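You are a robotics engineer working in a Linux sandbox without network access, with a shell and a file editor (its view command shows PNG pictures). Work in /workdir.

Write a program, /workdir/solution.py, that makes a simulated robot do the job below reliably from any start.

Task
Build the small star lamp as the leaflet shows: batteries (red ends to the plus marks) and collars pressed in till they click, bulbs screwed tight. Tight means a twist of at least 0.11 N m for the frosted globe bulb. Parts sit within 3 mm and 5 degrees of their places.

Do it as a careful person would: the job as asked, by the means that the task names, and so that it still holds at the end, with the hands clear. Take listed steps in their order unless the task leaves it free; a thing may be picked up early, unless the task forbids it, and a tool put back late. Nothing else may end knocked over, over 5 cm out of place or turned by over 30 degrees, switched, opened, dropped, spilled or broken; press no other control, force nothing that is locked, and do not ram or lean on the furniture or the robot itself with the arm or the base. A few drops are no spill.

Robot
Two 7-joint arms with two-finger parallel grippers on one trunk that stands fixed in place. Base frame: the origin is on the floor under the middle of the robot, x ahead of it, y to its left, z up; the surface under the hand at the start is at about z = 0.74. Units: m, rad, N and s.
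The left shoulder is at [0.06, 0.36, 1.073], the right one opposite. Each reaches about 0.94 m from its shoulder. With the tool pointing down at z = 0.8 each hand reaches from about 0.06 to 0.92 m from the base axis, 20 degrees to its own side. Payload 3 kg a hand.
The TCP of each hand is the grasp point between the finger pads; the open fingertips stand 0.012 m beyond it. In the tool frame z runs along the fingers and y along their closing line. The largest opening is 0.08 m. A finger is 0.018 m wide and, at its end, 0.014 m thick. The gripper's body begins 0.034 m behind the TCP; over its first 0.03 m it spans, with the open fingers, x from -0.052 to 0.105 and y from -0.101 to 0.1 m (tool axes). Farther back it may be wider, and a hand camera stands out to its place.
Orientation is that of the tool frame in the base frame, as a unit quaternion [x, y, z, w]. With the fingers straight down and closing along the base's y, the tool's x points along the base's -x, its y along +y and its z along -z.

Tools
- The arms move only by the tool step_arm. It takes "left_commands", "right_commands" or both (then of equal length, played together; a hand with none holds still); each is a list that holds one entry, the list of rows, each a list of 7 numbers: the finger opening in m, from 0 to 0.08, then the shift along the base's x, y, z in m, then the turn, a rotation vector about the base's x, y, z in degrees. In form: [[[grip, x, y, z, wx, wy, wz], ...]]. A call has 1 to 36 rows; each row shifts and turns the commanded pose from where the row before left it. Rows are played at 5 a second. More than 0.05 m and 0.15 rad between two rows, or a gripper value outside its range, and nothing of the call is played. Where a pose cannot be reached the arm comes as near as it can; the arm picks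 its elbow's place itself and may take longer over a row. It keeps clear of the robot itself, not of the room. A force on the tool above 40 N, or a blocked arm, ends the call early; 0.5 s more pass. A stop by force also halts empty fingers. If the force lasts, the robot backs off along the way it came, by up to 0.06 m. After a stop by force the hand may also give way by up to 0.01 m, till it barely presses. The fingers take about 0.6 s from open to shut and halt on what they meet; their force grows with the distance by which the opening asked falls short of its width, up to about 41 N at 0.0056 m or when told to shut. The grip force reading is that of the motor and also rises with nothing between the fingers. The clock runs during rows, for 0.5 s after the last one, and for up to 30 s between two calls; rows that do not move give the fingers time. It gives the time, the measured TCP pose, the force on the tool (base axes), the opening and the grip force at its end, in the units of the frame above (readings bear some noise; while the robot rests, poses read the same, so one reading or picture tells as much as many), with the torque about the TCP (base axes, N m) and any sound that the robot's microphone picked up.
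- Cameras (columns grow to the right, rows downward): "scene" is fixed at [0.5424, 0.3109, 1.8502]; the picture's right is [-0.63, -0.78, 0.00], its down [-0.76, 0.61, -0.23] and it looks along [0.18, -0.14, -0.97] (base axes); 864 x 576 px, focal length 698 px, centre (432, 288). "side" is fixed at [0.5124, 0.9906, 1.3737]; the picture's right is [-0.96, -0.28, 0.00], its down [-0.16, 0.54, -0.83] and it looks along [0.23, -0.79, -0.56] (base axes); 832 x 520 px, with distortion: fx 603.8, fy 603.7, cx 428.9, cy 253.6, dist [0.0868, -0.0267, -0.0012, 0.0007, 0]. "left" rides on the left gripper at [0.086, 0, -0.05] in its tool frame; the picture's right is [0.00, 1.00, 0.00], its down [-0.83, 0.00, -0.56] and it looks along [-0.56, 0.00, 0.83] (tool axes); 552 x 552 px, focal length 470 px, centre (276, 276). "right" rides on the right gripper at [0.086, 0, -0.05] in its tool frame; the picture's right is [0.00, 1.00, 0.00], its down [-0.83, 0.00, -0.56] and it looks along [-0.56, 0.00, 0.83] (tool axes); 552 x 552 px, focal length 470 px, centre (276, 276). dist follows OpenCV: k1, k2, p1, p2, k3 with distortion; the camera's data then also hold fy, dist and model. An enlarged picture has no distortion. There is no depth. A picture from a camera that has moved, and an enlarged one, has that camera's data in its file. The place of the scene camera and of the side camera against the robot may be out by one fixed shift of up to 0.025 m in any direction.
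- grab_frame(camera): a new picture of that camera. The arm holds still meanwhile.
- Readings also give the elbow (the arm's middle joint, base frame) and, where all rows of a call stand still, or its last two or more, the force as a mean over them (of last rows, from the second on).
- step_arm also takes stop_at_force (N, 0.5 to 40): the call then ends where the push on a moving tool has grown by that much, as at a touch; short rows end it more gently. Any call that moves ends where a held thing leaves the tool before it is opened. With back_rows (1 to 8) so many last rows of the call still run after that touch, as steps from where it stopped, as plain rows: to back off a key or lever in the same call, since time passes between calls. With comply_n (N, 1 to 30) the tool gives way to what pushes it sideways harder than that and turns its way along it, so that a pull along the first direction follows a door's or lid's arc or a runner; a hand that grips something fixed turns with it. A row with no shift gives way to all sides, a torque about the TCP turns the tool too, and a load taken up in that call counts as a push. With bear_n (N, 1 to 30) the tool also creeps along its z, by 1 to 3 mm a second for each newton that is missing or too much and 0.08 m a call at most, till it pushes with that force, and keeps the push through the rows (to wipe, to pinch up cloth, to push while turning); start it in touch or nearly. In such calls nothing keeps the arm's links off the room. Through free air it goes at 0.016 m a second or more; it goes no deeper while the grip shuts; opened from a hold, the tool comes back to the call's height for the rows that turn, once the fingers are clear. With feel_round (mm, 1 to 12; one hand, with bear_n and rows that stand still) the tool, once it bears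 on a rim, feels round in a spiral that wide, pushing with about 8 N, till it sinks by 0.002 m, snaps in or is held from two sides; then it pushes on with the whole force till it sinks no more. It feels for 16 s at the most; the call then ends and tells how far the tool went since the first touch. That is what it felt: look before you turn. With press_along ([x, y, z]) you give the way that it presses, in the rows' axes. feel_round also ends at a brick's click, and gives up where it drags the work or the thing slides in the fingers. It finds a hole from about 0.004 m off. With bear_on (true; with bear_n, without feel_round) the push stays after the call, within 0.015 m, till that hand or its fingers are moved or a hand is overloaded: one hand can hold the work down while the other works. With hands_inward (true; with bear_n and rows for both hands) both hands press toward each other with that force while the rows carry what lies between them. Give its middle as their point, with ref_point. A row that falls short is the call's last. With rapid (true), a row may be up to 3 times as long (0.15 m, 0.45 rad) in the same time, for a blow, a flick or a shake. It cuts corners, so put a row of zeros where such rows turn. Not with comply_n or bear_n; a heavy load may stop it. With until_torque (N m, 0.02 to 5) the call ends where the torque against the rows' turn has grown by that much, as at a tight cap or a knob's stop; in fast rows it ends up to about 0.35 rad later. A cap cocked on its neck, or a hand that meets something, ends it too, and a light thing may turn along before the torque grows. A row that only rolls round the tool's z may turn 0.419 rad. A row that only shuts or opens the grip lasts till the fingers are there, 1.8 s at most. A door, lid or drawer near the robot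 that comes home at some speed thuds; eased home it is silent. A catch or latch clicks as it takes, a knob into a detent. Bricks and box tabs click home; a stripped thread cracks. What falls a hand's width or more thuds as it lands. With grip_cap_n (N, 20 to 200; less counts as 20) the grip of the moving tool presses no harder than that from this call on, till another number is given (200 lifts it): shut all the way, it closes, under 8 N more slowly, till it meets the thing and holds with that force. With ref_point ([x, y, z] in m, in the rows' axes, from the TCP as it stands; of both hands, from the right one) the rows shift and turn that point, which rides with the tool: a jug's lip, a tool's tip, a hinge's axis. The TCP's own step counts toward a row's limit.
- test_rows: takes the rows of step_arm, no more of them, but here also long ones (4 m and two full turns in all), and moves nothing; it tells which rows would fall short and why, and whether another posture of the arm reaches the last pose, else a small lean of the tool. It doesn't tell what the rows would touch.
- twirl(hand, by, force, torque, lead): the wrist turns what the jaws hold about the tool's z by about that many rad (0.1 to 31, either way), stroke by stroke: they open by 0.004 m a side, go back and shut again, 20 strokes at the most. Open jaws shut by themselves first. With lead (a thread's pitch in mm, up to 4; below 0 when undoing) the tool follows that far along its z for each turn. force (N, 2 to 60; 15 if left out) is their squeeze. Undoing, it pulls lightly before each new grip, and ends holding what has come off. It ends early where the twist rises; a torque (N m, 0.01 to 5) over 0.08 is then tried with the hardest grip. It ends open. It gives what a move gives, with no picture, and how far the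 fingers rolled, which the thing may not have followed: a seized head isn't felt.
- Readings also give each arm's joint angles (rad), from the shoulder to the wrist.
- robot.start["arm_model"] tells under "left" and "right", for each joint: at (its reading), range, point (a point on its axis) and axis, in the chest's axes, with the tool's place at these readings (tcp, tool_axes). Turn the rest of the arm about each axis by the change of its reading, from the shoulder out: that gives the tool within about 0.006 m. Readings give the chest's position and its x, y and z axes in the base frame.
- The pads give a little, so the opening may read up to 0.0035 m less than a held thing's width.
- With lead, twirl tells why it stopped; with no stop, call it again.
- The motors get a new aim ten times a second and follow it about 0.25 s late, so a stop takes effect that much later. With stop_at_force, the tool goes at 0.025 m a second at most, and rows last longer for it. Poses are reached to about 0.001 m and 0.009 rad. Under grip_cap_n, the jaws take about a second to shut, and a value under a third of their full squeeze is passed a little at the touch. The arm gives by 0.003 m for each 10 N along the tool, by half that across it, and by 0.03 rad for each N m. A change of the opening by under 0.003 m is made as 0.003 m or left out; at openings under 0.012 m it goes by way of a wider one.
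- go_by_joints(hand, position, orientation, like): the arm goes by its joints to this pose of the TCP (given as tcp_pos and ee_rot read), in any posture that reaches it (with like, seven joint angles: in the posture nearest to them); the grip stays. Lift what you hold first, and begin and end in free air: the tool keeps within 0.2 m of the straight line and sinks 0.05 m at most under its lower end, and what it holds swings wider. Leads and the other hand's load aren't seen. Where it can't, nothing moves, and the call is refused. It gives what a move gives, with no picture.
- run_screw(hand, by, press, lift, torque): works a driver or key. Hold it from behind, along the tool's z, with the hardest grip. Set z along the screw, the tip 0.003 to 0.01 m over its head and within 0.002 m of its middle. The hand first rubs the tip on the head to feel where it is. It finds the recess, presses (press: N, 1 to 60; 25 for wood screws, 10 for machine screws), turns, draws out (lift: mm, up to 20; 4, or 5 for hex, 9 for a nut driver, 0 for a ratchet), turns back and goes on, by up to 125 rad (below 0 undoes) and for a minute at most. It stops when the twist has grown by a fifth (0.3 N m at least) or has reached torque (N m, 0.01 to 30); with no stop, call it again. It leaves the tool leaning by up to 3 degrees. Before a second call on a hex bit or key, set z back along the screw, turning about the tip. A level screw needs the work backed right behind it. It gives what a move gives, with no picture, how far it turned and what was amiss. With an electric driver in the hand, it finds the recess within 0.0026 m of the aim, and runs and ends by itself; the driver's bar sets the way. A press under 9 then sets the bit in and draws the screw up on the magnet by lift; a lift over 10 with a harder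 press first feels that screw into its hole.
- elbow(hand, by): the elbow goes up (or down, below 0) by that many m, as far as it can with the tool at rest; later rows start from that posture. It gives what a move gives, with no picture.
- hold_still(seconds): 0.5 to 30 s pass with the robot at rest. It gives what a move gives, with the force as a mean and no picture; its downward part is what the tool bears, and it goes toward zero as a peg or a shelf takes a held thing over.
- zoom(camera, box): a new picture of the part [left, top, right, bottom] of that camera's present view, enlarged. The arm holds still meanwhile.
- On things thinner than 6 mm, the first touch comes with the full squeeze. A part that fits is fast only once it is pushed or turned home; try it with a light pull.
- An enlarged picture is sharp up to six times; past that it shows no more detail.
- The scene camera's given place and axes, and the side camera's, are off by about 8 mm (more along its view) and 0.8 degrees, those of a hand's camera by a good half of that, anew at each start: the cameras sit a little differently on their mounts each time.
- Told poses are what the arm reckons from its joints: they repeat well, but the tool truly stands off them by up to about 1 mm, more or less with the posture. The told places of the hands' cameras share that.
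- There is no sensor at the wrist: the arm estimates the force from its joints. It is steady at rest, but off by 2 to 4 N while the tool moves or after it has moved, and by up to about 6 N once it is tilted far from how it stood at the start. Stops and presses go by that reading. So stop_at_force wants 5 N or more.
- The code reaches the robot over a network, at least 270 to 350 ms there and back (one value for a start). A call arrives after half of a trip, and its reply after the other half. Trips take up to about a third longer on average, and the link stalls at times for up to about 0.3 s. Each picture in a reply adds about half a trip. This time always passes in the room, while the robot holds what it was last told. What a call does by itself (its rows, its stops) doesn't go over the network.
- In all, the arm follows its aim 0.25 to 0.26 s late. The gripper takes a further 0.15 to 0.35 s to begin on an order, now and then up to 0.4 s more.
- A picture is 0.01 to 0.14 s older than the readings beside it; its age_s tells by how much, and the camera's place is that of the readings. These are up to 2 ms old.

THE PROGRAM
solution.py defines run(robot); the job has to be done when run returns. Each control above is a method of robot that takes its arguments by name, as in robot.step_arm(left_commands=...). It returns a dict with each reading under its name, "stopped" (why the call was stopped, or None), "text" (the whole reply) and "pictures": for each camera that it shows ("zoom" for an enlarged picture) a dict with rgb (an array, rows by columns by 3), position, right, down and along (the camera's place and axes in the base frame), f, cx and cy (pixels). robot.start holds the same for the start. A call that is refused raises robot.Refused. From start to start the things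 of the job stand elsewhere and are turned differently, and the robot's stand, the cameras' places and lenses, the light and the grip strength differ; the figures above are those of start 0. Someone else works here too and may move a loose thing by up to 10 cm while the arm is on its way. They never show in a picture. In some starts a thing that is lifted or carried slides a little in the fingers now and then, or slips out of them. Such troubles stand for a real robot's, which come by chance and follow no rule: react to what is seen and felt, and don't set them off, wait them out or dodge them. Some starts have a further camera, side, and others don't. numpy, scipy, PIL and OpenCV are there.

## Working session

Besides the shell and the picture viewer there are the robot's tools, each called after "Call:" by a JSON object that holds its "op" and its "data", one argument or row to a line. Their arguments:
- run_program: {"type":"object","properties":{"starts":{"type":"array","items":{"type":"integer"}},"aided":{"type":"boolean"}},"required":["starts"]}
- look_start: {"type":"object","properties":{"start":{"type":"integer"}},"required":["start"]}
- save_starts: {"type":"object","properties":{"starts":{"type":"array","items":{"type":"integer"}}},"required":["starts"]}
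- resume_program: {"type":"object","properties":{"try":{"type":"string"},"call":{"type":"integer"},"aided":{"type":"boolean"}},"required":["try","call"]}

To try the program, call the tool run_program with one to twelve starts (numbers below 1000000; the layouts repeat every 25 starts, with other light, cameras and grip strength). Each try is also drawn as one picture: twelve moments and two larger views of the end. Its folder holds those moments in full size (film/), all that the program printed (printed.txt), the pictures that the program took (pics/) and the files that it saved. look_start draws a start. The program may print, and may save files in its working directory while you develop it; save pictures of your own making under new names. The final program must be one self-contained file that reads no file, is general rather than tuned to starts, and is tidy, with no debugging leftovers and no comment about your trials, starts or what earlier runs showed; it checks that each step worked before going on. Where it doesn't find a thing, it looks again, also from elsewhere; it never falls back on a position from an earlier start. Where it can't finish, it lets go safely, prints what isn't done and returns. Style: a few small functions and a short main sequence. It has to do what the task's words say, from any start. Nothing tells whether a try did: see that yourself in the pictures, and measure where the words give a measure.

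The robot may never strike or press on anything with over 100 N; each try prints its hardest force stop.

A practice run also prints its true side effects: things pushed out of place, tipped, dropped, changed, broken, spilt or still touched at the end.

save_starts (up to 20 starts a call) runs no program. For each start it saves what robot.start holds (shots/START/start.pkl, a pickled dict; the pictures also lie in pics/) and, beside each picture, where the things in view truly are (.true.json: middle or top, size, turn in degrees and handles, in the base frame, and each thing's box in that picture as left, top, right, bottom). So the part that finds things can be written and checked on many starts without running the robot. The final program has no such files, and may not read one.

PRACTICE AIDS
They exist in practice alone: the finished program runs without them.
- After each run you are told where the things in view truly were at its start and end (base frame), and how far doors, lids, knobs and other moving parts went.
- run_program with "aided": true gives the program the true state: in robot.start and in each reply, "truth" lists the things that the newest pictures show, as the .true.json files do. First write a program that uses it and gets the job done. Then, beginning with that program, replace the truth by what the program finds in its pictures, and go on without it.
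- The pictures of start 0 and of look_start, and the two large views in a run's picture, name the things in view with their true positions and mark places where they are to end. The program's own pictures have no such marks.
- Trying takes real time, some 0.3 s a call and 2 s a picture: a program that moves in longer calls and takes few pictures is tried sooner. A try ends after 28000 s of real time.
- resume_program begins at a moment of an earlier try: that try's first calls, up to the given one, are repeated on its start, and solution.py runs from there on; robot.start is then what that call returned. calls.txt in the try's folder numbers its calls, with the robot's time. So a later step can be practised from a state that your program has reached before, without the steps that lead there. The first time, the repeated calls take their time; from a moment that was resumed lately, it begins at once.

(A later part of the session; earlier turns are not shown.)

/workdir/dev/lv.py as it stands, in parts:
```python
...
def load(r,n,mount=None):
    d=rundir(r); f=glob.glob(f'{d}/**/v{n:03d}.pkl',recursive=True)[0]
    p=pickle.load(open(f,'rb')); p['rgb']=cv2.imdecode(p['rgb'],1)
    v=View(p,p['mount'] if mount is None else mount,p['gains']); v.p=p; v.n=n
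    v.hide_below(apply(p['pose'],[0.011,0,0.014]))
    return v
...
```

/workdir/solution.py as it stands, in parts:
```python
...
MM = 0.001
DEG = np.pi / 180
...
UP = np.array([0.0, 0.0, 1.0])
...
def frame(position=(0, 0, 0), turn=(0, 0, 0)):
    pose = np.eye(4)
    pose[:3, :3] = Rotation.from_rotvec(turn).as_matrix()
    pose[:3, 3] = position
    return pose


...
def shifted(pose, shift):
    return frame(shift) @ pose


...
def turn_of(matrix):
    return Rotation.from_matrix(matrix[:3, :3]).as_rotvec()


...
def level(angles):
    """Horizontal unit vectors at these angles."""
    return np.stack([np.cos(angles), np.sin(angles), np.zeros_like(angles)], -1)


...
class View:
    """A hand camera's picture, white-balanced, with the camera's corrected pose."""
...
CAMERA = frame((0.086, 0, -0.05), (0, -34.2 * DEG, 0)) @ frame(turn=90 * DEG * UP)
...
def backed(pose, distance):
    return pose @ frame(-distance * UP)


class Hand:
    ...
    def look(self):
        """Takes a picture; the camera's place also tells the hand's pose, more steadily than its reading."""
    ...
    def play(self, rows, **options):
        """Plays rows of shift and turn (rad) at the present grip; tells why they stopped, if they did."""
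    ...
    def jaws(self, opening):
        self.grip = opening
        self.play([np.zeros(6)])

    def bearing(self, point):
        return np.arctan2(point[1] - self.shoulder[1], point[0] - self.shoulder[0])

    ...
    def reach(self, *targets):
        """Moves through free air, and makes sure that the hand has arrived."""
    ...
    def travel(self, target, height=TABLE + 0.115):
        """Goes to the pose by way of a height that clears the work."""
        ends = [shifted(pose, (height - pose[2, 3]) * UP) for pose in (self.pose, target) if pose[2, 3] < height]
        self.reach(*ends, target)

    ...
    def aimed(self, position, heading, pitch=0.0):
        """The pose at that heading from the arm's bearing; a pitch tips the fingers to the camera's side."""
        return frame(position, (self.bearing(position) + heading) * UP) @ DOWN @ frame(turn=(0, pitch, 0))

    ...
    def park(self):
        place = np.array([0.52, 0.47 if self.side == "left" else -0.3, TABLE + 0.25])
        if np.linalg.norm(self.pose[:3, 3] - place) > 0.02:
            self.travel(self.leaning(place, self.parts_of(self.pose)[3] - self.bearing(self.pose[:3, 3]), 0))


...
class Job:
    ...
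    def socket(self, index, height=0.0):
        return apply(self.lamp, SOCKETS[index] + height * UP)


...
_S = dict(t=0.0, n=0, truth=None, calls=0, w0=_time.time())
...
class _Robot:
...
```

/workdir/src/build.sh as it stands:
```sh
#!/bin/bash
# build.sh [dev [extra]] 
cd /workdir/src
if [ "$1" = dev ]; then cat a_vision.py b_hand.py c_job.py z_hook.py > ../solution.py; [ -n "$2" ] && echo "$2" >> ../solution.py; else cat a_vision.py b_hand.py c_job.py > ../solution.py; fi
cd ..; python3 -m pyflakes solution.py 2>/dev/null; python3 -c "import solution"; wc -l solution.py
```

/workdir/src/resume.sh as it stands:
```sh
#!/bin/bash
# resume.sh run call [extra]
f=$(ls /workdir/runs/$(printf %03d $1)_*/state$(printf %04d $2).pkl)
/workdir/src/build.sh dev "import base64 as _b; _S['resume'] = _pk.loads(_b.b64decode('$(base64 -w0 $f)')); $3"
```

```bash
cd /workdir; grep -v "==\|sight" runs/018_start0/printed.txt | head -48 | cut -c1-235 | sed 's/stopped in row/row/; s/(right hand): the force on the tool changed//'
```

```text
wall start 18:40:07
[ 138.8 c85]   v26 close [719.4 33.2 747.0] [0.0 0.0 0.0] q 0.87 truth [0.72, 0.034, 0.747] yaw -114.0 tilt 0
[ 144.1 c89]   v27 grasp held [-4.3 0.0 9.2] [0.0 163.9 0.2] shift [1.0 -0.1 0.0] [0.0 0.0 -0.0] q 0.66 op 0.0297 err [0.4 -0.2 0.6] [-0.2 0.1 -0.0] truth [0.719, 0.034, 0.747] yaw -114.0 tilt 0
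[ 146.2 c91]   v28 hold change [0.0 -0.2 0.1] [-0.0 0.0 -0.0] op 0.0297 q 0.52 at [690.2 106.2 834.4] truth [0.691, 0.107, 0.835] yaw -118.0 tilt 0
[ 146.2 c91]   v28 lamp [763.6 149.3 740.1] [0.0 0.0 -6.1] q 1.00
[ 148.1 c93]   v29 hold change [0.0 -0.3 0.2] [-0.0 0.0 -0.0] op 0.0297 q 0.52 at [699.5 112.6 796.8] truth [0.7, 0.113, 0.797] yaw -119.0 tilt 0
[ 151.9 c95]      r {'stop_at_force': 8} [0.6999, 0.1123, 0.7958] f [1.2, 0.2, 1.7] tq 0.07 op 0.0297 row 5   
[ 151.9 c95]   set down off [0.2 -0.0 8.6] [0.2 -0.1 0.0]
[ 158.3 c99]      r {'stop_at_force': 25} [0.7029, 0.1138, 0.8069] f [0.2, -0.3, 1.9] tq 0.09 op 0.0229 row 8   
[ 161.1 c100]      r {'stop_at_force': 38} [0.704, 0.1149, 0.8031] f [0.7, 0.8, -0.4] tq 0.06 op 0.0229 row 9 (right hand): the force on the tool passed   
[ 163.8 c101]      r {'stop_at_force': 40} [0.7053, 0.115, 0.7978] f [-9.7, -7.5, 28.5] tq 0.02 op 0.0229  snap 
[ 170.4 c106]   v31 close [726.8 -98.1 747.0] [0.0 0.0 0.0] q 0.66 truth [0.727, -0.098, 0.747] yaw -84.0 tilt 0
[ 175.5 c110]   v32 grasp held [-4.7 0.1 9.7] [-0.1 161.8 -0.1] shift [1.0 -0.5 0.0] [0.0 0.0 0.0] q 0.83 op 0.0293 err [0.4 -0.6 -0.0] [0.1 0.2 -0.0] truth [0.727, -0.098, 0.747] yaw -84.0 tilt 0
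[ 178.3 c112]   v33 hold change [-0.0 0.0 0.0] [-0.0 0.0 -0.0] op 0.0293 q 0.40 at [768.5  69.5 834.3] truth [0.769, 0.07, 0.834] yaw -74.0 tilt 0
[ 178.3 c112]   v33 lamp [763.8 150.0 740.2] [0.0 0.0 -6.1] q 0.93
[ 180.1 c114]   v34 hold change [0.0 0.2 -0.0] [-0.0 -0.0 -0.0] op 0.0293 q 0.75 at [778.3  77.4 795.7] truth [0.779, 0.078, 0.796] yaw -74.0 tilt 0
[ 183.7 c116]      r {'stop_at_force': 8} [0.7804, 0.0772, 0.8008] f [-0.1, 1.2, 0.6] tq 0.02 op 0.0293 row 5   
[ 186.2 c119]   v35 hold change [0.0 -0.1 1.2] [0.0 -0.0 -0.0] op 0.0293 q 0.31 at [768.5  70.6 834.6] truth [0.769, 0.071, 0.835] yaw -74.0 tilt 6
[ 186.2 c119]   v35 lamp [763.7 150.2 740.1] [0.0 0.0 -6.1] q 0.92
[ 188.1 c121]   v36 hold change [-0.0 0.0 -1.4] [-0.0 0.0 -0.0] op 0.0293 q 0.38 at [779.2  77.6 796.4] truth [0.78, 0.078, 0.797] yaw -74.0 tilt 6
[ 191.6 c123]      r {'stop_at_force': 8} [0.7792, 0.0769, 0.7931] f [-0.6, 0.4, 1.1] tq 0.1 op 0.0293   
[ 191.6 c123]   set down off [0.5 -0.0 5.0] [-0.1 -0.0 -0.1]
[ 198.2 c127]      r {'stop_at_force': 25} [0.7825, 0.0786, 0.7988] f [-7.8, -4.2, 20.8] tq 0.05 op 0.0231   
[ 200.1 c128]      r {'stop_at_force': 38} [0.7852, 0.0791, 0.7984] f [-1.2, -0.6, 4.8] tq 0.05 op 0.0231 row 6 (right hand): the force on the tool passed  snap 
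[ 207.9 c133]   v38 close [627.3 -131.8 747.0] [0.0 0.0 0.0] q 0.65 truth [0.628, -0.132, 0.747] yaw -114.0 tilt 0
[ 214.0 c137]   v39 grasp held [-4.6 -0.0 9.5] [-0.1 154.9 0.4] shift [0.9 0.1 0.0] [0.0 0.0 0.0] q 0.87 op 0.0293 err [-0.7 0.0 -0.4] [-0.2 0.1 -0.1] truth [0.628, -0.132, 0.747] yaw -114.0 tilt 0
[ 217.6 c139]   v40 hold change [-0.0 -0.2 -0.0] [0.0 -0.0 -0.0] op 0.0293 q 0.58 at [695.6 189.1 832.4] truth [0.696, 0.19, 0.833] yaw -95.0 tilt 0
[ 217.6 c139]   v40 lamp [763.6 149.2 740.1] [0.0 0.0 -6.0] q 0.94
[ 219.4 c141]   v41 hold change [0.0 0.3 0.1] [-0.0 -0.0 -0.0] op 0.0293 q 0.67 at [708.4 198.7 795.8] truth [0.709, 0.199, 0.796] yaw -95.0 tilt 0
[ 222.9 c143]      r {'stop_at_force': 8} [0.7083, 0.1974, 0.8015] f [1.1, 0.4, 0.2] tq 0.07 op 0.0293 row 5   
[ 225.2 c146]   v42 hold change [0.0 -0.2 0.1] [0.0 0.0 0.0] op 0.0293 q 0.58 at [695.3 187.4 833.6] truth [0.696, 0.188, 0.834] yaw -94.0 tilt 0
[ 225.2 c146]   v42 lamp [763.4 149.3 740.2] [0.0 0.0 -6.0] q 1.00
[ 227.2 c148]   v43 hold change [-0.0 0.3 0.1] [0.0 0.0 0.0] op 0.0293 q 0.68 at [708.  199.4 796. ] truth [0.709, 0.2, 0.796] yaw -95.0 tilt 0
[ 230.4 c150]      r {'stop_at_force': 8} [0.7084, 0.1976, 0.8015] f [1.2, 1.4, 1.0] tq 0.03 op 0.0293 row 4   
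[ 232.7 c153]   v44 hold change [0.0 -0.3 0.1] [0.0 -0.0 -0.0] op 0.0293 q 0.60 at [695.6 187.6 832.5] truth [0.696, 0.188, 0.833] yaw -94.0 tilt 1
[ 232.7 c153]   v44 lamp [763.4 149.2 740.2] [0.0 0.0 -6.0] q 0.99
[ 234.7 c155]   v45 hold change [0.0 0.3 0.2] [-0.0 -0.0 0.0] op 0.0293 q 0.60 at [707.8 198.7 796. ] truth [0.708, 0.199, 0.796] yaw -94.0 tilt 1
[ 237.9 c157]      r {'stop_at_force': 8} [0.708, 0.1988, 0.8014] f [0.8, 0.9, 1.3] tq 0.01 op 0.0293 row 4   
[ 240.3 c160]   v46 hold change [0.0 -0.3 0.2] [0.0 -0.0 -0.0] op 0.0293 q 0.54 at [695.7 188.1 832.7] truth [0.696, 0.189, 0.833] yaw -95.0 tilt 1
[ 240.3 c160]   v46 lamp [763.1 149.1 740.2] [0.0 0.0 -6.0] q 1.00
[ 242.1 c162]   v47 hold change [0.0 0.3 0.3] [-0.0 0.0 -0.0] op 0.0293 q 0.64 at [706.9 197.9 796.2] truth [0.708, 0.199, 0.797] yaw -94.0 tilt 1
[ 245.4 c164]      r {'stop_at_force': 8} [0.7079, 0.198, 0.801] f [-0.5, 1.6, -0.2] tq 0.13 op 0.0293 row 4   
[ 246.5 c165] !!!! setback the collar won't go into its place
fit_collar: the collar won't go into its place
[ 250.1 c167]   v48 close [710.4 -206.1 747.0] [0.0 0.0 0.0] q 0.96 truth [0.711, -0.206, 0.747] yaw -89.0 tilt 0
[ 255.3 c171]   v49 grasp held [-4.1 0.0 9.1] [-0.2 156.1 -0.0] shift [0.8 -0.3 0.0] [0.0 0.0 -0.0] q 0.73 op 0.0293 err [-0.8 -0.4 0.2] [0.0 -0.1 -0.1] truth [0.711, -0.206, 0.747] yaw -89.0 tilt 0
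[ 259.8 c173]   v50 hold change [0.0 -0.2 0.0] [-0.0 -0.0 0.0] op 0.0293 q 0.56 at [696.9 187.3 833.6] truth [0.698, 0.188, 0.834] yaw -62.0 tilt 0
[ 259.8 c173]   v50 lamp [763.4 149.4 740.2] [0.0 0.0 -6.0] q 0.70
```

```bash
cd /workdir/dev; cat > t5.py <<'E'
from lv import *
for n in (33,40,50,53):
    v=load(18,n)
    print(n,[(t['centre'],t['size'],t['tilt'],t['foot_top_z']) for t in v.p['truth'] if 'collar' in t['name'] and t['centre'][2]>0.76])
E
python3 t5.py; grep -l -i collar e*.py; cat e4.py e5.py | head -90; for r in 006 007; do cut -c1-200 ../runs/${r}_start0/printed.txt | head -60; done
```

```text
33 [([0.699, 0.112, 0.777], [0.031, 0.031, 0.014], 0, [0.77, 0.784]), ([0.769, 0.07, 0.834], [0.031, 0.031, 0.014], 0, [0.827, 0.842])]
40 [([0.699, 0.112, 0.777], [0.031, 0.031, 0.014], 0, [0.77, 0.784]), ([0.779, 0.077, 0.777], [0.031, 0.031, 0.014], 0, [0.77, 0.784]), ([0.696, 0.19, 0.833], [0.031, 0.031, 0.014], 0, [0.826, 0.84])]
50 [([0.699, 0.112, 0.777], [0.031, 0.031, 0.014], 0, [0.77, 0.784]), ([0.779, 0.077, 0.777], [0.031, 0.031, 0.014], 0, [0.77, 0.784]), ([0.698, 0.188, 0.834], [0.031, 0.031, 0.014], 0, [0.827, 0.841]), ([0.709, 0.2, 0.786], [0.031, 0.031, 0.014], 20, [0.772, 0.8])]
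53 [([0.699, 0.112, 0.777], [0.031, 0.031, 0.014], 0, [0.77, 0.784]), ([0.779, 0.077, 0.777], [0.031, 0.031, 0.014], 0, [0.77, 0.784]), ([0.75, 0.089, 0.785], [0.031, 0.031, 0.014], 90, [0.765, 0.806]), ([0.709, 0.2, 0.786], [0.031, 0.031, 0.014], 20, [0.772, 0.8]), ([0.696, 0.19, 0.833], [0.031, 0.031, 0.014], 0, [0.826, 0.84])]
e4.py
e5.py
def az(side,p):
    return np.degrees(np.arctan2(p[1]-(0.36 if side=='left' else -0.36),p[0]-0.06))
def run(robot):
    L=Arm(robot,'left'); R=Arm(robot,'right')
    c=np.array([0.708,-0.045,0.757])
    L.go(c+[0,0,0.08],tool(-40),grip=0.045,quiet=True); L.pic('c0look'); exact(L,c,tool(-40),step=0.02)
    L.jaws(0); L.by([0,0,0.07],quiet=True); L.pic('c0held')
    L.go(sock(1,0.087),tool(0),quiet=True); exact(L,sock(1,0.045+0.017+0.003),tool(0)); L.pic('c0over')
    probe(L,-0.002,20,30); L.pic('c0in')
    L.jaws(0.04); L.by([0,0,0.08],quiet=True); L.pic('c0after')
    L.go([0.55,0.4,0.95],quiet=True)
    c=np.array([0.711,-0.206,0.7586]); T=tool(az('right',c),20)
    R.go(c+[0,0,0.08],T,grip=0.045,quiet=True); R.pic('c1look'); exact(R,c,T,step=0.02); R.pic('c1pre')
    R.jaws(0); R.by([0,0,0.07],quiet=True); R.pic('c1held')
    s=sock(4); T=tool(az('right',s),20)
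    R.go(sock(4,0.087),T,quiet=True); exact(R,sock(4,0.045+0.0186+0.003),T); R.pic('c1over')
    probe(R,-0.002,22,30); R.pic('c1in')
    R.jaws(0.04); R.by([0,0,0.08],quiet=True); R.pic('c1after')
    print(truth(robot,'collar','right'))
    b=np.array([0.812,-0.104,0.7825]); T=tool(az('right',b),20)
    R.go(b+[-0.04,0,0.09],T,grip=0.055,quiet=True); R.pic('u0look'); R.go(b+[0,0,0.05],T,quiet=True); exact(R,b,T,step=0.02); R.pic('u0pre')
    R.jaws(0); R.by([0,0,0.07],quiet=True); short(R); R.pic('u0held')
    T=tool(az('right',s),20)
    R.go(sock(4,0.11),T,quiet=True); exact(R,sock(4,0.045+0.038+0.003),T); R.pic('u0over')
    probe(R,-0.0015,14,10); R.pic('u0in')
    R.jaws(0.055); R.pic('u0rel'); R.by([-0.02,-0.01,0.06],quiet=True); R.pic('u0after')
    print(truth(robot,'bulb','right'))
    R.go([0.6,-0.2,0.9],quiet=True)
def run(robot):
    L=Arm(robot,'left'); R=Arm(robot,'right')
    s=sock(4,0.0755)
    L.go(s+[0,0,0.07],tool(0),grip=0.05,quiet=True); exact(L,s,tool(0),step=0.02); L.pic('t0')
    for i in range(5):
        r=robot.twirl(hand='left',by=5,force=15,torque=0.15,lead=2.5); L.read(r); print(r['text'].replace('\n',' | '))
        L.grip=L.opening; L.pic(f't{i+1}')
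        print([t for t in truth(robot,'','left') if t['centre'][1]>0 and 'collar' not in t['name']])
    L.by([0,0,0.06]); L.go([0.68,0.08,0.88],tool(0,10)); L.pic('tend')
  exact [ 0.639  -0.041   0.7605] [-0.3  0.3  0.4] [-0.08  0.08 -0.03] [ 0.9 -1.   0.1]
    time_s: 13.8 | left_tcp_pos: [0.6386, -0.0407, 0.7611] | left_ee_rot: [0.713, 0.701, 0.001, 0.0] | left_ft_force: [0.6, -0.9, 0.6] | left_mean force: [0.67, -0.92, 0.4] | left_torque: [0.13, -0.03
    t 15.2 p [ 0.6387 -0.0406  0.8304] f [ 0.1 -1.3 -0.7] tq [0.27, -0.08, 0.19] op 0.013 gf 41.0  
  exact [0.7757 0.1469 0.7775] [-0.2  0.2 -0.1] [-0.09 -0.24  0.02] [0.6 0.2 0.3]
    t 26.4 p [0.7756 0.1471 0.776 ] f [0.4 0.2 0.3] tq [0.07, 0.02, 0.07] op 0.013 gf 40.5  
    t 27.8 p [0.7757 0.1472 0.7736] f [0.6 0.1 0.5] tq [0.07, 0.06, 0.06] op 0.013 gf 40.5  
    t 29.2 p [0.7756 0.1473 0.7718] f [ 0.9 -0.1  0.7] tq [-0.04, 0.04, 0.26] op 0.013 gf 41.1  
    t 30.7 p [0.7758 0.1468 0.7705] f [ 0.9 -0.9  2.4] tq [-0.03, -0.08, 0.17] op 0.013 gf 41.1  
    t 32.2 p [0.7758 0.1468 0.7701] f [-0.1 -0.4  4.8] tq [-0.03, -0.07, 0.18] op 0.013 gf 40.8  
    t 33.6 p [0.7758 0.1468 0.7701] f [-0.7 -0.2  5.5] tq [-0.02, -0.06, 0.18] op 0.013 gf 41.1  
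    t 35.0 p [0.776  0.1467 0.7697] f [-1.2  0.   6.6] tq [-0.03, -0.07, 0.23] op 0.013 gf 40.7  
    t 36.5 p [0.7761 0.1469 0.7687] f [-1.9  0.4  7.8] tq [-0.09, -0.06, 0.19] op 0.013 gf 41.2  
    t 37.9 p [0.7761 0.1469 0.7687] f [-2.8  0.7  9.3] tq [-0.1, -0.04, 0.2] op 0.013 gf 41.4  
    t 39.3 p [0.7761 0.1469 0.7687] f [-4.   1.  11.1] tq [-0.08, -0.05, 0.2] op 0.013 gf 41.1  
    t 40.8 p [0.7758 0.1469 0.7655] f [-1.4  0.   7. ] tq [-0.1, -0.05, 0.1] op 0.013 gf 41.3  
    t 42.2 p [0.7758 0.1471 0.7638] f [-0.3 -0.4  5.6] tq [-0.08, -0.06, 0.1] op 0.013 gf 40.7  {'heard': 'snap'}
    t 43.6 p [0.7759 0.1471 0.7638] f [-1.6  0.   7.7] tq [-0.08, -0.05, 0.09] op 0.013 gf 40.8  
    t 45.0 p [0.7758 0.1471 0.7638] f [-2.7  0.   9.3] tq [0.12, 0.01, 0.1] op 0.013 gf 41.2  
    t 46.5 p [0.7758 0.1471 0.7638] f [-3.9  0.4 11.3] tq [0.07, 0.03, 0.08] op 0.013 gf 41.2  
    t 48.1 p [0.7758 0.1471 0.7638] f [-5.   0.8 13.2] tq [0.07, 0.04, 0.08] op 0.013 gf 41.3  
    t 49.5 p [0.7759 0.147  0.7638] f [-6.   1.1 14.9] tq [0.09, 0.04, 0.07] op 0.013 gf 41.0  
    t 50.9 p [0.7759 0.147  0.7638] f [-7.1  1.5 16.7] tq [0.07, 0.05, 0.08] op 0.013 gf 40.7  
    t 52.3 p [0.7759 0.147  0.7638] f [-8.1  1.9 18.6] tq [0.07, 0.06, 0.07] op 0.013 gf 40.9  
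    t 53.8 p [0.7759 0.147  0.7638] f [-9.2  2.3 20.5] tq [0.01, 0.06, 0.06] op 0.013 gf 41.3  
    t 55.2 p [0.776  0.147  0.7638] f [-10.3   2.7  22.2] tq [0.06, 0.07, 0.06] op 0.013 gf 41.0  
    t 56.7 p [0.776  0.1471 0.7637] f [-8.1  1.3 23.3] tq [0.04, 0.07, 0.06] op 0.013 gf 40.3  
    t 58.1 p [0.776  0.1471 0.7637] f [-9.2  1.7 24.9] tq [-0.03, 0.07, 0.08] op 0.013 gf 41.3  
    t 59.5 p [0.776  0.147  0.7636] f [-10.3   2.   26.8] tq [0.03, 0.08, 0.07] op 0.013 gf 41.4  
    t 61.0 p [0.7761 0.147  0.7635] f [-11.3   2.4  28.5] tq [-0.05, 0.1, 0.06] op 0.013 gf 41.1  
    t 62.4 p [0.7761 0.147  0.7634] f [-12.5   2.7  30.4] tq [-0.05, 0.1, 0.06] op 0.0132 gf 40.5  
time_s: 62.4
left_tcp_pos: [0.7761, 0.147, 0.7634]
left_ee_rot: [0.742, 0.671, 0.002, 0.005]
left_ft_force: [-12.5, 2.7, 30.4]
left_mean force: [-12.48, 2.81, 30.42]
left_torque: [-0.05, 0.1, 0.06]
left_opening: 0.0132
left_grip_force: 40.5
left_joint angles: [0.098, 1.07, 0.271, 1.239, -0.311, 0.862, -1.236]
left_elbow: [0.372, 0.307, 1.1551]
right_tcp_pos: [0.4987, -0.4, 1.0503]
right_ee_rot: [0.0, 1.0, 0.0, 0.0]
right_ft_force: [-0.2, 0.3, -0.5]
right_mean force: [-0.31, 0.28, -0.41]
right_torque: [-0.19, -0.12, 0.08]
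right_opening: 0.0801
right_grip_force: 0.1
right_joint angles: [-0.002, -0.295, -0.086, 2.447, -0.03, 0.99, -0.068]
right_elbow: [0.047, -0.3671, 1.399]
left joints allow a turn about the tool's z of: [2.618, -3.665]
chest position: [-0.001, -0.0001, 1.0729]
chest axes: [[1.0, 0.0, 0.001], [0.0, 1.0, 0.0001], [-0.001, -0.0001, 1.0]]
    t 63.9 p [0.7761 0.147  0.7633] f [-8.4  1.6 23.4] tq [-0.06, 0.05, 0.07] op 0.0132 gf 41.5  
    t 66.4 p [0.776  0.1471 0.7633] f [ 0.8 -0.5  1.2] tq [-0.03, 0.01, 0.05] op 0.0172 gf 0.0  
    t 67.7 p [0.7752 0.1467 0.8114] f [0.5 0.7 0.9] tq [-0.27, -0.02, 0.1] op 0.0172 gf 0.1  
[{'name': 'blue battery', 'centre': [0.597, -0.04, 0.753], 'size': [0.05, 0.014, 0.015], 'yaw': -91.0, 'tilt': 11, 'foot_top_z': [0.745, 0.762]}, {'name': 'blue battery', 'centre': [0.776, 0.147, 0.75
  exact [ 0.598  -0.039   0.7605] [-0.1 -0.1 -0.2] [ 0.    0.16 -0.06] [ 0.8 -0.8  0.4]
    time_s: 75.4 | left_tcp_pos: [0.5979, -0.0391, 0.7606] | left_ee_rot: [0.719, 0.695, 0.001, 0.001] | left_ft_force: [0.4, -0.8, 0.5] | left_mean force: [0.54, -0.74, 0.63] | left_torque: [-0.02, -
    t 76.8 p [ 0.5979 -0.0387  0.8297] f [ 0.2 -0.2 -0.3] tq [0.07, -0.06, 0.02] op 0.0132 gf 41.6  
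  exact [0.7469 0.1497 0.7775] [ 0.  -0.  -0.2] [ 0.07 -0.25 -0.07] [-0.5 -0.1  0. ]
  exact [ 0.708 -0.045  0.757] [-0.4  0.7 -0.1] [ 0.07 -0.15 -0.12] [ 1.  -0.4  1. ]
    time_s: 193.7 | left_tcp_pos: [0.7076, -0.0443, 0.7569] | left_ee_rot: [0.341, 0.94, -0.001, -0.001] | left_ft_force: [1.1, -0.4, 1.1] | left_mean force: [1.05, -0.47, 1.06] | left_torque: [0.1, 0
  exact [0.7912 0.2164 0.805 ] [-0.3  0.2 -0.1] [0.   0.   0.34] [ 0.3 -0.9  0.3]
    t 206.4 p [0.7909 0.2166 0.8031] f [ 0.6 -1.   1.1] tq [0.1, -0.12, 0.26] op 0.0293 gf 41.2  
    t 207.8 p [0.7909 0.2165 0.801 ] f [ 0.4 -0.9  0.9] tq [0.22, -0.09, 0.28] op 0.0293 gf 40.3  
    t 209.3 p [0.7912 0.216  0.7997] f [ 0.5 -2.5  2.3] tq [0.23, -0.03, 0.22] op 0.0293 gf 40.4  
    t 210.7 p [0.7913 0.216  0.7971] f [-0.2 -3.4  1.7] tq [0.21, -0.12, 0.09] op 0.0293 gf 40.7  
    t 212.2 p [0.7911 0.216  0.7944] f [ 0.5 -1.2  0.7] tq [0.19, -0.11, 0.13] op 0.0293 gf 41.0  
    t 213.6 p [0.7911 0.2159 0.7928] f [ 0.4 -0.6  0.9] tq [0.22, -0.05, 0.2] op 0.0293 gf 41.1  
    t 215.0 p [0.7913 0.2159 0.7908] f [ 0.1 -0.4  0.5] tq [0.11, -0.07, 0.26] op 0.0293 gf 40.7  
    t 216.5 p [0.7913 0.2163 0.7891] f [-0.7 -2.6  0.3] tq [0.01, -0.1, 0.21] op 0.0293 gf 41.3  
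    t 217.9 p [0.7913 0.2159 0.7882] f [-0.7 -0.9  2.8] tq [0.06, -0.06, 0.22] op 0.0293 gf 40.2  
    t 219.3 p [0.7915 0.2159 0.7881] f [-3.8 -1.2  6.7] tq [0.07, -0.03, 0.21] op 0.0293 gf 41.2  
    t 220.8 p [0.7914 0.2158 0.788 ] f [-1.4 -1.   9.1] tq [0.05, -0.01, 0.22] op 0.0293 gf 41.1  
    t 222.2 p [0.7915 0.2158 0.788 ] f [-6.3  0.6 13.3] tq [0.11, 0.06, 0.17] op 0.0293 gf 40.7  
    t 223.7 p [0.7915 0.2157 0.7878] f [-5.1 -0.3 15.7] tq [0.09, 0.04, 0.18] op 0.0293 gf 41.0  
    t 225.1 p [0.7912 0.2156 0.787 ] f [-12.    0.5  19.5] tq [0.1, 0.12, 0.19] op 0.0293 gf 40.9  {'heard': 'snap'}
    t 226.6 p [0.7912 0.2156 0.7869] f [-13.6   0.8  22.7] tq [0.15, 0.14, 0.25] op 0.0293 gf 41.4  
    t 228.0 p [0.7913 0.2156 0.7868] f [-15.2   1.1  26. ] tq [0.21, 0.19, 0.28] op 0.0293 gf 40.7  
    t 229.4 p [0.7914 0.2156 0.7867] f [-14.1   0.3  28.8] tq [0.24, 0.22, 0.28] op 0.0293 gf 40.9  
    t 230.8 p [0.7915 0.2155 0.7865] f [-15.    0.3  30.4] tq [0.29, 0.23, 0.31] op 0.0293 gf 41.0  
    time_s: 233.6 | left_tcp_pos: [0.7913, 0.2153, 0.787] | left_ee_rot: [0.001, 1.0, 0.004, 0.001] | left_ft_force: [-1.0, -1.9, 2.2] | left_mean force: [-0.14, -1.4, 1.89] | left_torque: [0.13, -0.0
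  exact [ 0.711  -0.206   0.7586] [ 0.   0.  -0.3] [-0.17  0.16 -0.36] [0.7 0.5 0.2]
    time_s: 251.2 | right_tcp_pos: [0.7111, -0.2059, 0.7584] | right_ee_rot: [-0.117, 0.978, 0.022, 0.174] | right_ft_force: [0.6, 0.5, 0.0] | right_mean force: [0.6, 0.56, 0.02] | right_torque: [-0.3
  exact [0.7772 0.0756 0.8066] [-0.3  0.3 -0.1] [-0.16  0.19 -0.22] [1.  0.4 0.3]
    t 263.4 p [0.777  0.0762 0.8046] f [ 0.2  0.3 -0.5] tq [-0.09, 0.04, -0.01] op 0.0293 gf 40.7  
    t 264.9 p [0.7768 0.0764 0.8025] f [0.7 1.1 0.7] tq [-0.43, 0.14, 0.06] op 0.0293 gf 41.1  
    t 266.4 p [0.7774 0.0758 0.8014] f [1.1 0.6 1.1] tq [-0.39, 0.0, 0.15] op 0.0293 gf 41.1  
    t 267.8 p [0.7776 0.0753 0.7982] f [2.7 0.1 1.1] tq [-0.38, 0.11, 0.08] op 0.0293 gf 41.0  
    t 269.3 p [0.7774 0.0753 0.797 ] f [3.5 0.3 2. ] tq [-0.47, 0.04, 0.22] op 0.0293 gf 41.2  
    t 270.7 p [0.7775 0.0754 0.7948] f [ 3.5 -0.4  1.4] tq [-0.44, 0.08, 0.02] op 0.0293 gf 40.6  
    t 272.2 p [0.7771 0.0757 0.7925] f [ 3.8 -0.6  1.6] tq [-0.2, 0.13, 0.09] op 0.0293 gf 40.9  
    t 273.6 p [0.7772 0.0756 0.7902] f [1.4 0.3 0.4] tq [-0.05, 0.03, -0.1] op 0.0293 gf 41.2  
    t 275.1 p [0.7775 0.0757 0.7895] f [0.5 0.4 2.5] tq [-0.25, -0.11, 0.02] op 0.0293 gf 41.1  
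    t 276.5 p [0.7777 0.0758 0.7895] f [-0.3 -0.1  5.6] tq [-0.26, -0.1, 0.02] op 0.0293 gf 40.9  
    t 277.9 p [0.7778 0.076  0.7894] f [-0.9 -2.   8.6] tq [-0.31, -0.07, 0.03] op 0.0293 gf 41.1  
    t 279.4 p [0.7779 0.076  0.7894] f [-2.4 -3.  11.5] tq [-0.32, -0.05, 0.02] op 0.0293 gf 41.3  
    t 280.9 p [0.778  0.076  0.7894] f [-4.1 -4.2 14.6] tq [-0.33, -0.01, 0.02] op 0.0293 gf 40.9  
    t 282.3 p [0.778  0.076  0.7893] f [-3.3 -2.7 16.6] tq [-0.38, 0.03, 0.04] op 0.0293 gf 40.9  
    t 283.8 p [0.778  0.076  0.7893] f [-5.3 -3.9 19.9] tq [-0.41, 0.1, 0.07] op 0.0293 gf 41.1  
    t 285.2 p [0.778  0.076  0.7892] f [-7.2 -4.9 22.8] tq [-0.44, 0.07, 0.08] op 0.0293 gf 40.6  
    t 286.7 p [0.7785 0.0759 0.7888] f [-7.9 -5.4 24. ] tq [-0.43, 0.08, 0.09] op 0.0293 gf 40.1  
    t 288.1 p [0.7786 0.0762 0.788 ] f [-8.2 -5.7 26.4] tq [-0.46, 0.07, 0.11] op 0.0293 gf 40.3  
    t 289.5 p [0.7789 0.0764 0.7871] f [-8.5 -6.  27.8] tq [-0.5, 0.04, 0.06] op 0.0293 gf 41.1  
    t 290.9 p [0.7789 0.0765 0.7869] f [-8.1 -5.3 29.9] tq [-0.5, 0.06, 0.07] op 0.0293 gf 40.9  
    t 292.4 p [0.7787 0.0763 0.7854] f [-12.5  -8.6  32.3] tq [-0.54, 0.13, 0.11] op 0.0293 gf 41.2  {'heard': 'snap'}
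    time_s: 295.5 | right_tcp_pos: [0.7783, 0.077, 0.7859] | right_ee_rot: [-0.267, 0.946, 0.049, 0.176] | right_ft_force: [-1.2, 2.2, 1.7] | right_mean force: [-0.54, 1.2, 1.41] | right_torque: [-0.2
[{'name': 'brass collar', 'centre': [0.792, 0.216, 0.777], 'size': [0.031, 0.031, 0.014], 'yaw': -75.0, 'tilt': 0, 'foot_top_z': [0.77, 0.784]}, {'name': 'brass collar', 'centre': [0.727, -0.098, 0.74
  exact [ 0.812  -0.104   0.7825] [ 0.7 -0.4 -0.2] [-0.38  0.26  0.15] [ 0.4  0.1 -0.1]
    time_s: 310.1 | right_tcp_pos: [0.8127, -0.1044, 0.7823] | right_ee_rot: [-0.159, 0.971, 0.031, 0.174] | right_ft_force: [0.4, 0.2, 0.0] | right_mean force: [0.42, 0.2, 0.0] | right_torque: [-0.47
    t 311.5 p [ 0.8124 -0.1039  0.8517] f [0.2 0.1 0.2] tq [-0.23, 0.07, 0.24] op 0.0328 gf 41.0  
  exact [0.7772 0.0756 0.826 ] [ 0.2 -0.1  0.2] [-0.02 -0.26 -0.32] [-0.2 -0.2  0.9]
    t 322.2 p [0.7775 0.0757 0.8246] f [ 0.1 -0.2  1.1] tq [-0.24, 0.1, 0.0] op 0.0328 gf 40.4  
    t 323.6 p [0.7775 0.0758 0.8232] f [-0.2  0.8  0.2] tq [-0.41, -0.19, 0.05] op 0.0328 gf 40.6  
    t 325.0 p [0.7776 0.0756 0.8217] f [ 0.3  0.6 -0.3] tq [-0.47, -0.04, 0.08] op 0.0328 gf 41.1  
    t 326.4 p [0.7776 0.0756 0.8197] f [0.7 1.4 0.2] tq [-0.43, 0.01, 0.08] op 0.0328 gf 41.6  
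    t 327.9 p [0.7775 0.0759 0.8186] f [1.2 1.4 0.5] tq [-0.45, 0.06, 0.2] op 0.0328 gf 40.5  
    t 329.3 p [0.7775 0.0758 0.8165] f [1.3 1.3 0.8] tq [-0.25, 0.11, 0.08] op 0.0328 gf 40.7  
    t 330.8 p [0.7774 0.0753 0.8149] f [-1.4  1.1  1.7] tq [-0.24, -0.01, 0.04] op 0.0328 gf 41.1  
    t 332.2 p [0.7774 0.0753 0.8149] f [-0.4  0.2  3.4] tq [-0.38, 0.11, 0.14] op 0.0328 gf 41.3  
```

```bash
cd /workdir; cat > dev/x1.py <<'E'
def run(robot):
    robot=_Robot(robot); job=Job(robot); _S['job']=job
    job.left.park(); h=job.right
    def rows_to(a,b,n):
        return [np.r_[(b-a)[:3,3], turn_of(b[:3,:3]@a[:3,:3].T)]/n]*n
    def go(b,n):
        nonlocal aim
        h.play(rows_to(aim,b,n)); aim=b
    def err(tag):
        told=h.told.copy(); p=robot.grab_frame(camera='right')['pictures']['right']; cam=View(p,np.eye(4),np.ones(3)).told@np.linalg.inv(CAMERA)
        print(tag,'cam',((cam-aim)[:3,3]*1000).round(2),np.degrees(turn_of(cam@np.linalg.inv(aim))).round(2),'read',((told-aim)[:3,3]*1000).round(2))
    h.travel(h.aimed(job.socket(3,0.12),h.heading,16*DEG)); h.look(); aim=h.pose.copy()
    for i,pitch in ((3,16),(4,20),(2,28),(3,16)):
        T=h.aimed(job.socket(i,0.07),h.heading,pitch*DEG)
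        go(backed(T,0.04),6); err(f'{i} back')
        go(shifted(T,0.006*UP),2); err(f'{i} diag')
        go(T,2); err(f'{i} down6')
        go(shifted(T,-0.004*UP),2); err(f'{i} down4')
        go(shifted(T,-0.008*UP),2); err(f'{i} down4')
    h.jaws(0.0)
    knob=job.lamp[:3,3]+0.052*UP
    for pitch in (25,):
      for ratio in (0,0.2,0.4):
        h.reach(h.aimed(knob+0.004*UP,h.heading,pitch*DEG)@frame((7.5*MM,0,-12*MM))); h.look()
        d=-UP-ratio*level(np.array(h.bearing(knob))); u=level(np.array(h.bearing(knob))); p0=h.pose[:3,3].copy()
        for k in range(5):
            h.play([np.r_[d*0.003,0,0,0]]*2); f=np.array(_S['last']['right_ft_force'])
            print('ratio',ratio,'cmd',6*(k+1),'dz %.1f du %.1f'%((h.pose[2,3]-p0[2])*1000,(h.pose[:3,3]-p0)@u*1000),'Fz %.1f Fu %.1f'%(f[2],f@u))
        h.play([np.r_[-d*0.01,0,0,0]]*4)
E
src/resume.sh 16 73 ""; cat dev/x1.py >> solution.py
```

```text
1002 solution.py
```

Call:
{"op": "resume_program", "data": {
  "try": "016_start0",
  "call": 73
}}

```text
start 0: the program ran to its end; ended at 203 s after 72 calls; force stops 3, the hardest at 41 N; side effects: none; picture: runs/019_start0/film.png
truly, at the start (base frame, m): black star pan middle [0.774, 0.147, 0.762], turned -96.0 degrees; copper star face middle [0.763, 0.485, 0.753], turned -68.0 degrees; blue battery middle [0.598, -0.039, 0.753], turned -92.0 degrees; blue battery middle [0.639, -0.041, 0.753], turned -91.0 degrees; brass collar middle [0.708, -0.045, 0.747], turned -114.0 degrees; brass collar middle [0.727, -0.098, 0.747], turned -84.0 degrees; brass collar middle [0.711, -0.206, 0.747], turned -89.0 degrees; brass collar middle [0.628, -0.132, 0.747], turned -114.0 degrees; brass collar middle [0.76, -0.269, 0.747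], turned -68.0 degrees; frosted globe bulb middle [0.876, -0.069, 0.773], turned -89.0 degrees; frosted globe bulb middle [0.877, -0.137, 0.773], turned -89.0 degrees; frosted globe bulb middle [0.878, -0.205, 0.773], turned -89.0 degrees; frosted globe bulb middle [0.812, -0.104, 0.773], turned -89.0 degrees; frosted globe bulb middle [0.813, -0.172, 0.773], turned -89.0 degrees; gingerbread fence middle [0.699, -0.397, 0.77], turned -90.0 degrees; flat-topped fir biscuit middle [0.749, -0.402, 0.785], turned -90.0 degrees
truly, at the end (base frame, m): black star pan middle [0.776, 0.148, 0.762], turned -96.0 degrees; copper star face middle [0.775, 0.149, 0.78], turned -96.0 degrees; brass collar middle [0.708, -0.045, 0.747], turned -114.0 degrees; brass collar middle [0.727, -0.098, 0.747], turned -84.0 degrees; brass collar middle [0.711, -0.206, 0.747], turned -89.0 degrees; brass collar middle [0.628, -0.132, 0.747], turned -114.0 degrees; brass collar middle [0.76, -0.269, 0.747], turned -68.0 degrees; frosted globe bulb middle [0.876, -0.069, 0.773], turned -89.0 degrees; frosted globe bulb middle [0.877, -0.137, 0.773], turned -89.0 degrees; frosted globe bulb middle [0.878, -0.205, 0.773], turned -89.0 degrees; frosted globe bulb middle [0.812, -0.104, 0.773], turned -89.0 degrees; frosted globe bulb middle [0.813, -0.172, 0.773], turned -89.0 degrees; battery rest middle [0.62, -0.04, 0.744], turned -92.0 degrees; bulb stand middle [0.845, -0.138, 0.75], turned -89.0 degrees; leaflet middle [1.086, 0.079, 0.873], turned -103.0 degrees
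.48 -0.55 -0.69] [ 0.16  0.1  -0.12] read [-0.11 -1.82 -0.8 ]
3 down4 cam [ 0.79 -0.66 -0.49] [ 0.15  0.09 -0.11] read [ 0.19 -1.62 -0.1 ]
3 down4 cam [ 0.81 -0.58 -0.19] [ 0.14  0.08 -0.1 ] read [ 0.29 -1.92  0.  ]
4 back cam [ 0.65 -0.1  -0.98] [ 0.02  0.12 -0.07] read [ 0.6  -1.71 -0.49]
4 diag cam [-0.3  -0.39 -0.83] [ 0.03  0.09 -0.06] read [-0.89 -1.61 -0.1 ]
4 down6 cam [ 0.3  -0.21 -0.42] [ 0.02  0.1  -0.05] read [-0.19 -1.21 -0.4 ]
4 down4 cam [ 0.39 -0.   -0.62] [ 0.02  0.09 -0.06] read [-0.09 -1.41 -0.3 ]
4 down4 cam [ 0.5  -0.3  -0.63] [ 0.03  0.09 -0.05] read [ 0.11 -1.41 -0.3 ]
2 back cam [ 0.    0.02 -0.85] [ 0.03  0.29 -0.3 ] read [-0.45 -0.58 -0.22]
2 diag cam [ 0.28 -0.28 -0.73] [ 0.02  0.3  -0.27] read [-0.58 -1.04  0.3 ]
2 down6 cam [ 0.29 -0.48 -0.52] [ 0.01  0.29 -0.28] read [-0.28 -1.34 -0.5 ]
2 down4 cam [ 0.19 -0.26 -0.33] [ 0.03  0.29 -0.27] read [-0.28 -1.44 -0.1 ]
2 down4 cam [ 0.1  -0.37 -1.14] [ 0.03  0.28 -0.27] read [-0.48 -1.24 -0.9 ]
3 back cam [ 0.26 -0.54 -0.79] [0.42 0.03 0.06] read [-0.24 -1.07 -0.75]
3 diag cam [ 0.69  0.12 -0.79] [0.38 0.06 0.11] read [ 0.09 -0.82 -0.4 ]
3 down6 cam [ 0.48  0.07 -1.  ] [0.4  0.05 0.07] read [ 0.09 -1.22 -0.4 ]
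3 down4 cam [ 0.68  0.1  -1.02] [0.41 0.04 0.07] read [ 0.29 -1.22 -0.7 ]
3 down4 cam [ 0.69  0.06 -1.21] [0.4  0.05 0.09] read [-0.11 -1.12 -0.7 ]
ratio 0 cmd 6 dz -3.5 du -0.4 Fz 3.1 Fu -1.1
ratio 0 cmd 12 dz -3.4 du 0.6 Fz 15.9 Fu -5.9
ratio 0 cmd 18 dz -3.3 du 1.3 Fz 17.1 Fu -3.3
ratio 0 cmd 24 dz -3.4 du 2.0 Fz 27.3 Fu -9.9
[ 179.8 c126]      r {} [0.7696, 0.1537, 0.8068] f [0.3, 1.2, 1.0] tq -0.02 op 0.0079 stopped in row 2 (right hand): the force on the tool passed   
ratio 0 cmd 30 dz -3.2 du 4.6 Fz 1.0 Fu 0.9
[ 184.6 c130]      r {} [0.7633, 0.1496, 0.8067] f [-0.2, 0.5, -0.7] tq 0.08 op 0.0 stopped in row 2 (right hand): the force on the tool passed   
ratio 0.2 cmd 6 dz -4.3 du -1.8 Fz -0.7 Fu 0.1
ratio 0.2 cmd 12 dz -4.3 du -1.3 Fz 6.1 Fu -0.5
ratio 0.2 cmd 18 dz -4.3 du -1.6 Fz 13.4 Fu 3.2
ratio 0.2 cmd 24 dz -4.3 du -2.3 Fz 20.5 Fu -1.9
[ 189.7 c134]      r {} [0.7636, 0.1493, 0.8066] f [-0.9, 1.1, 3.0] tq 0.05 op 0.0 stopped in row 2 (right hand): the force on the tool passed   
ratio 0.2 cmd 30 dz -4.4 du -1.7 Fz 3.0 Fu -0.1
ratio 0.4 cmd 6 dz -3.3 du -2.3 Fz 10.3 Fu -2.9
ratio 0.4 cmd 12 dz -3.3 du -3.4 Fz 19.3 Fu -5.1
ratio 0.4 cmd 18 dz -3.2 du -4.0 Fz 18.3 Fu 3.7
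ratio 0.4 cmd 24 dz -3.2 du -4.3 Fz 25.7 Fu 9.3
ratio 0.4 cmd 30 dz -3.2 du -4.6 Fz 33.8 Fu 9.8
```

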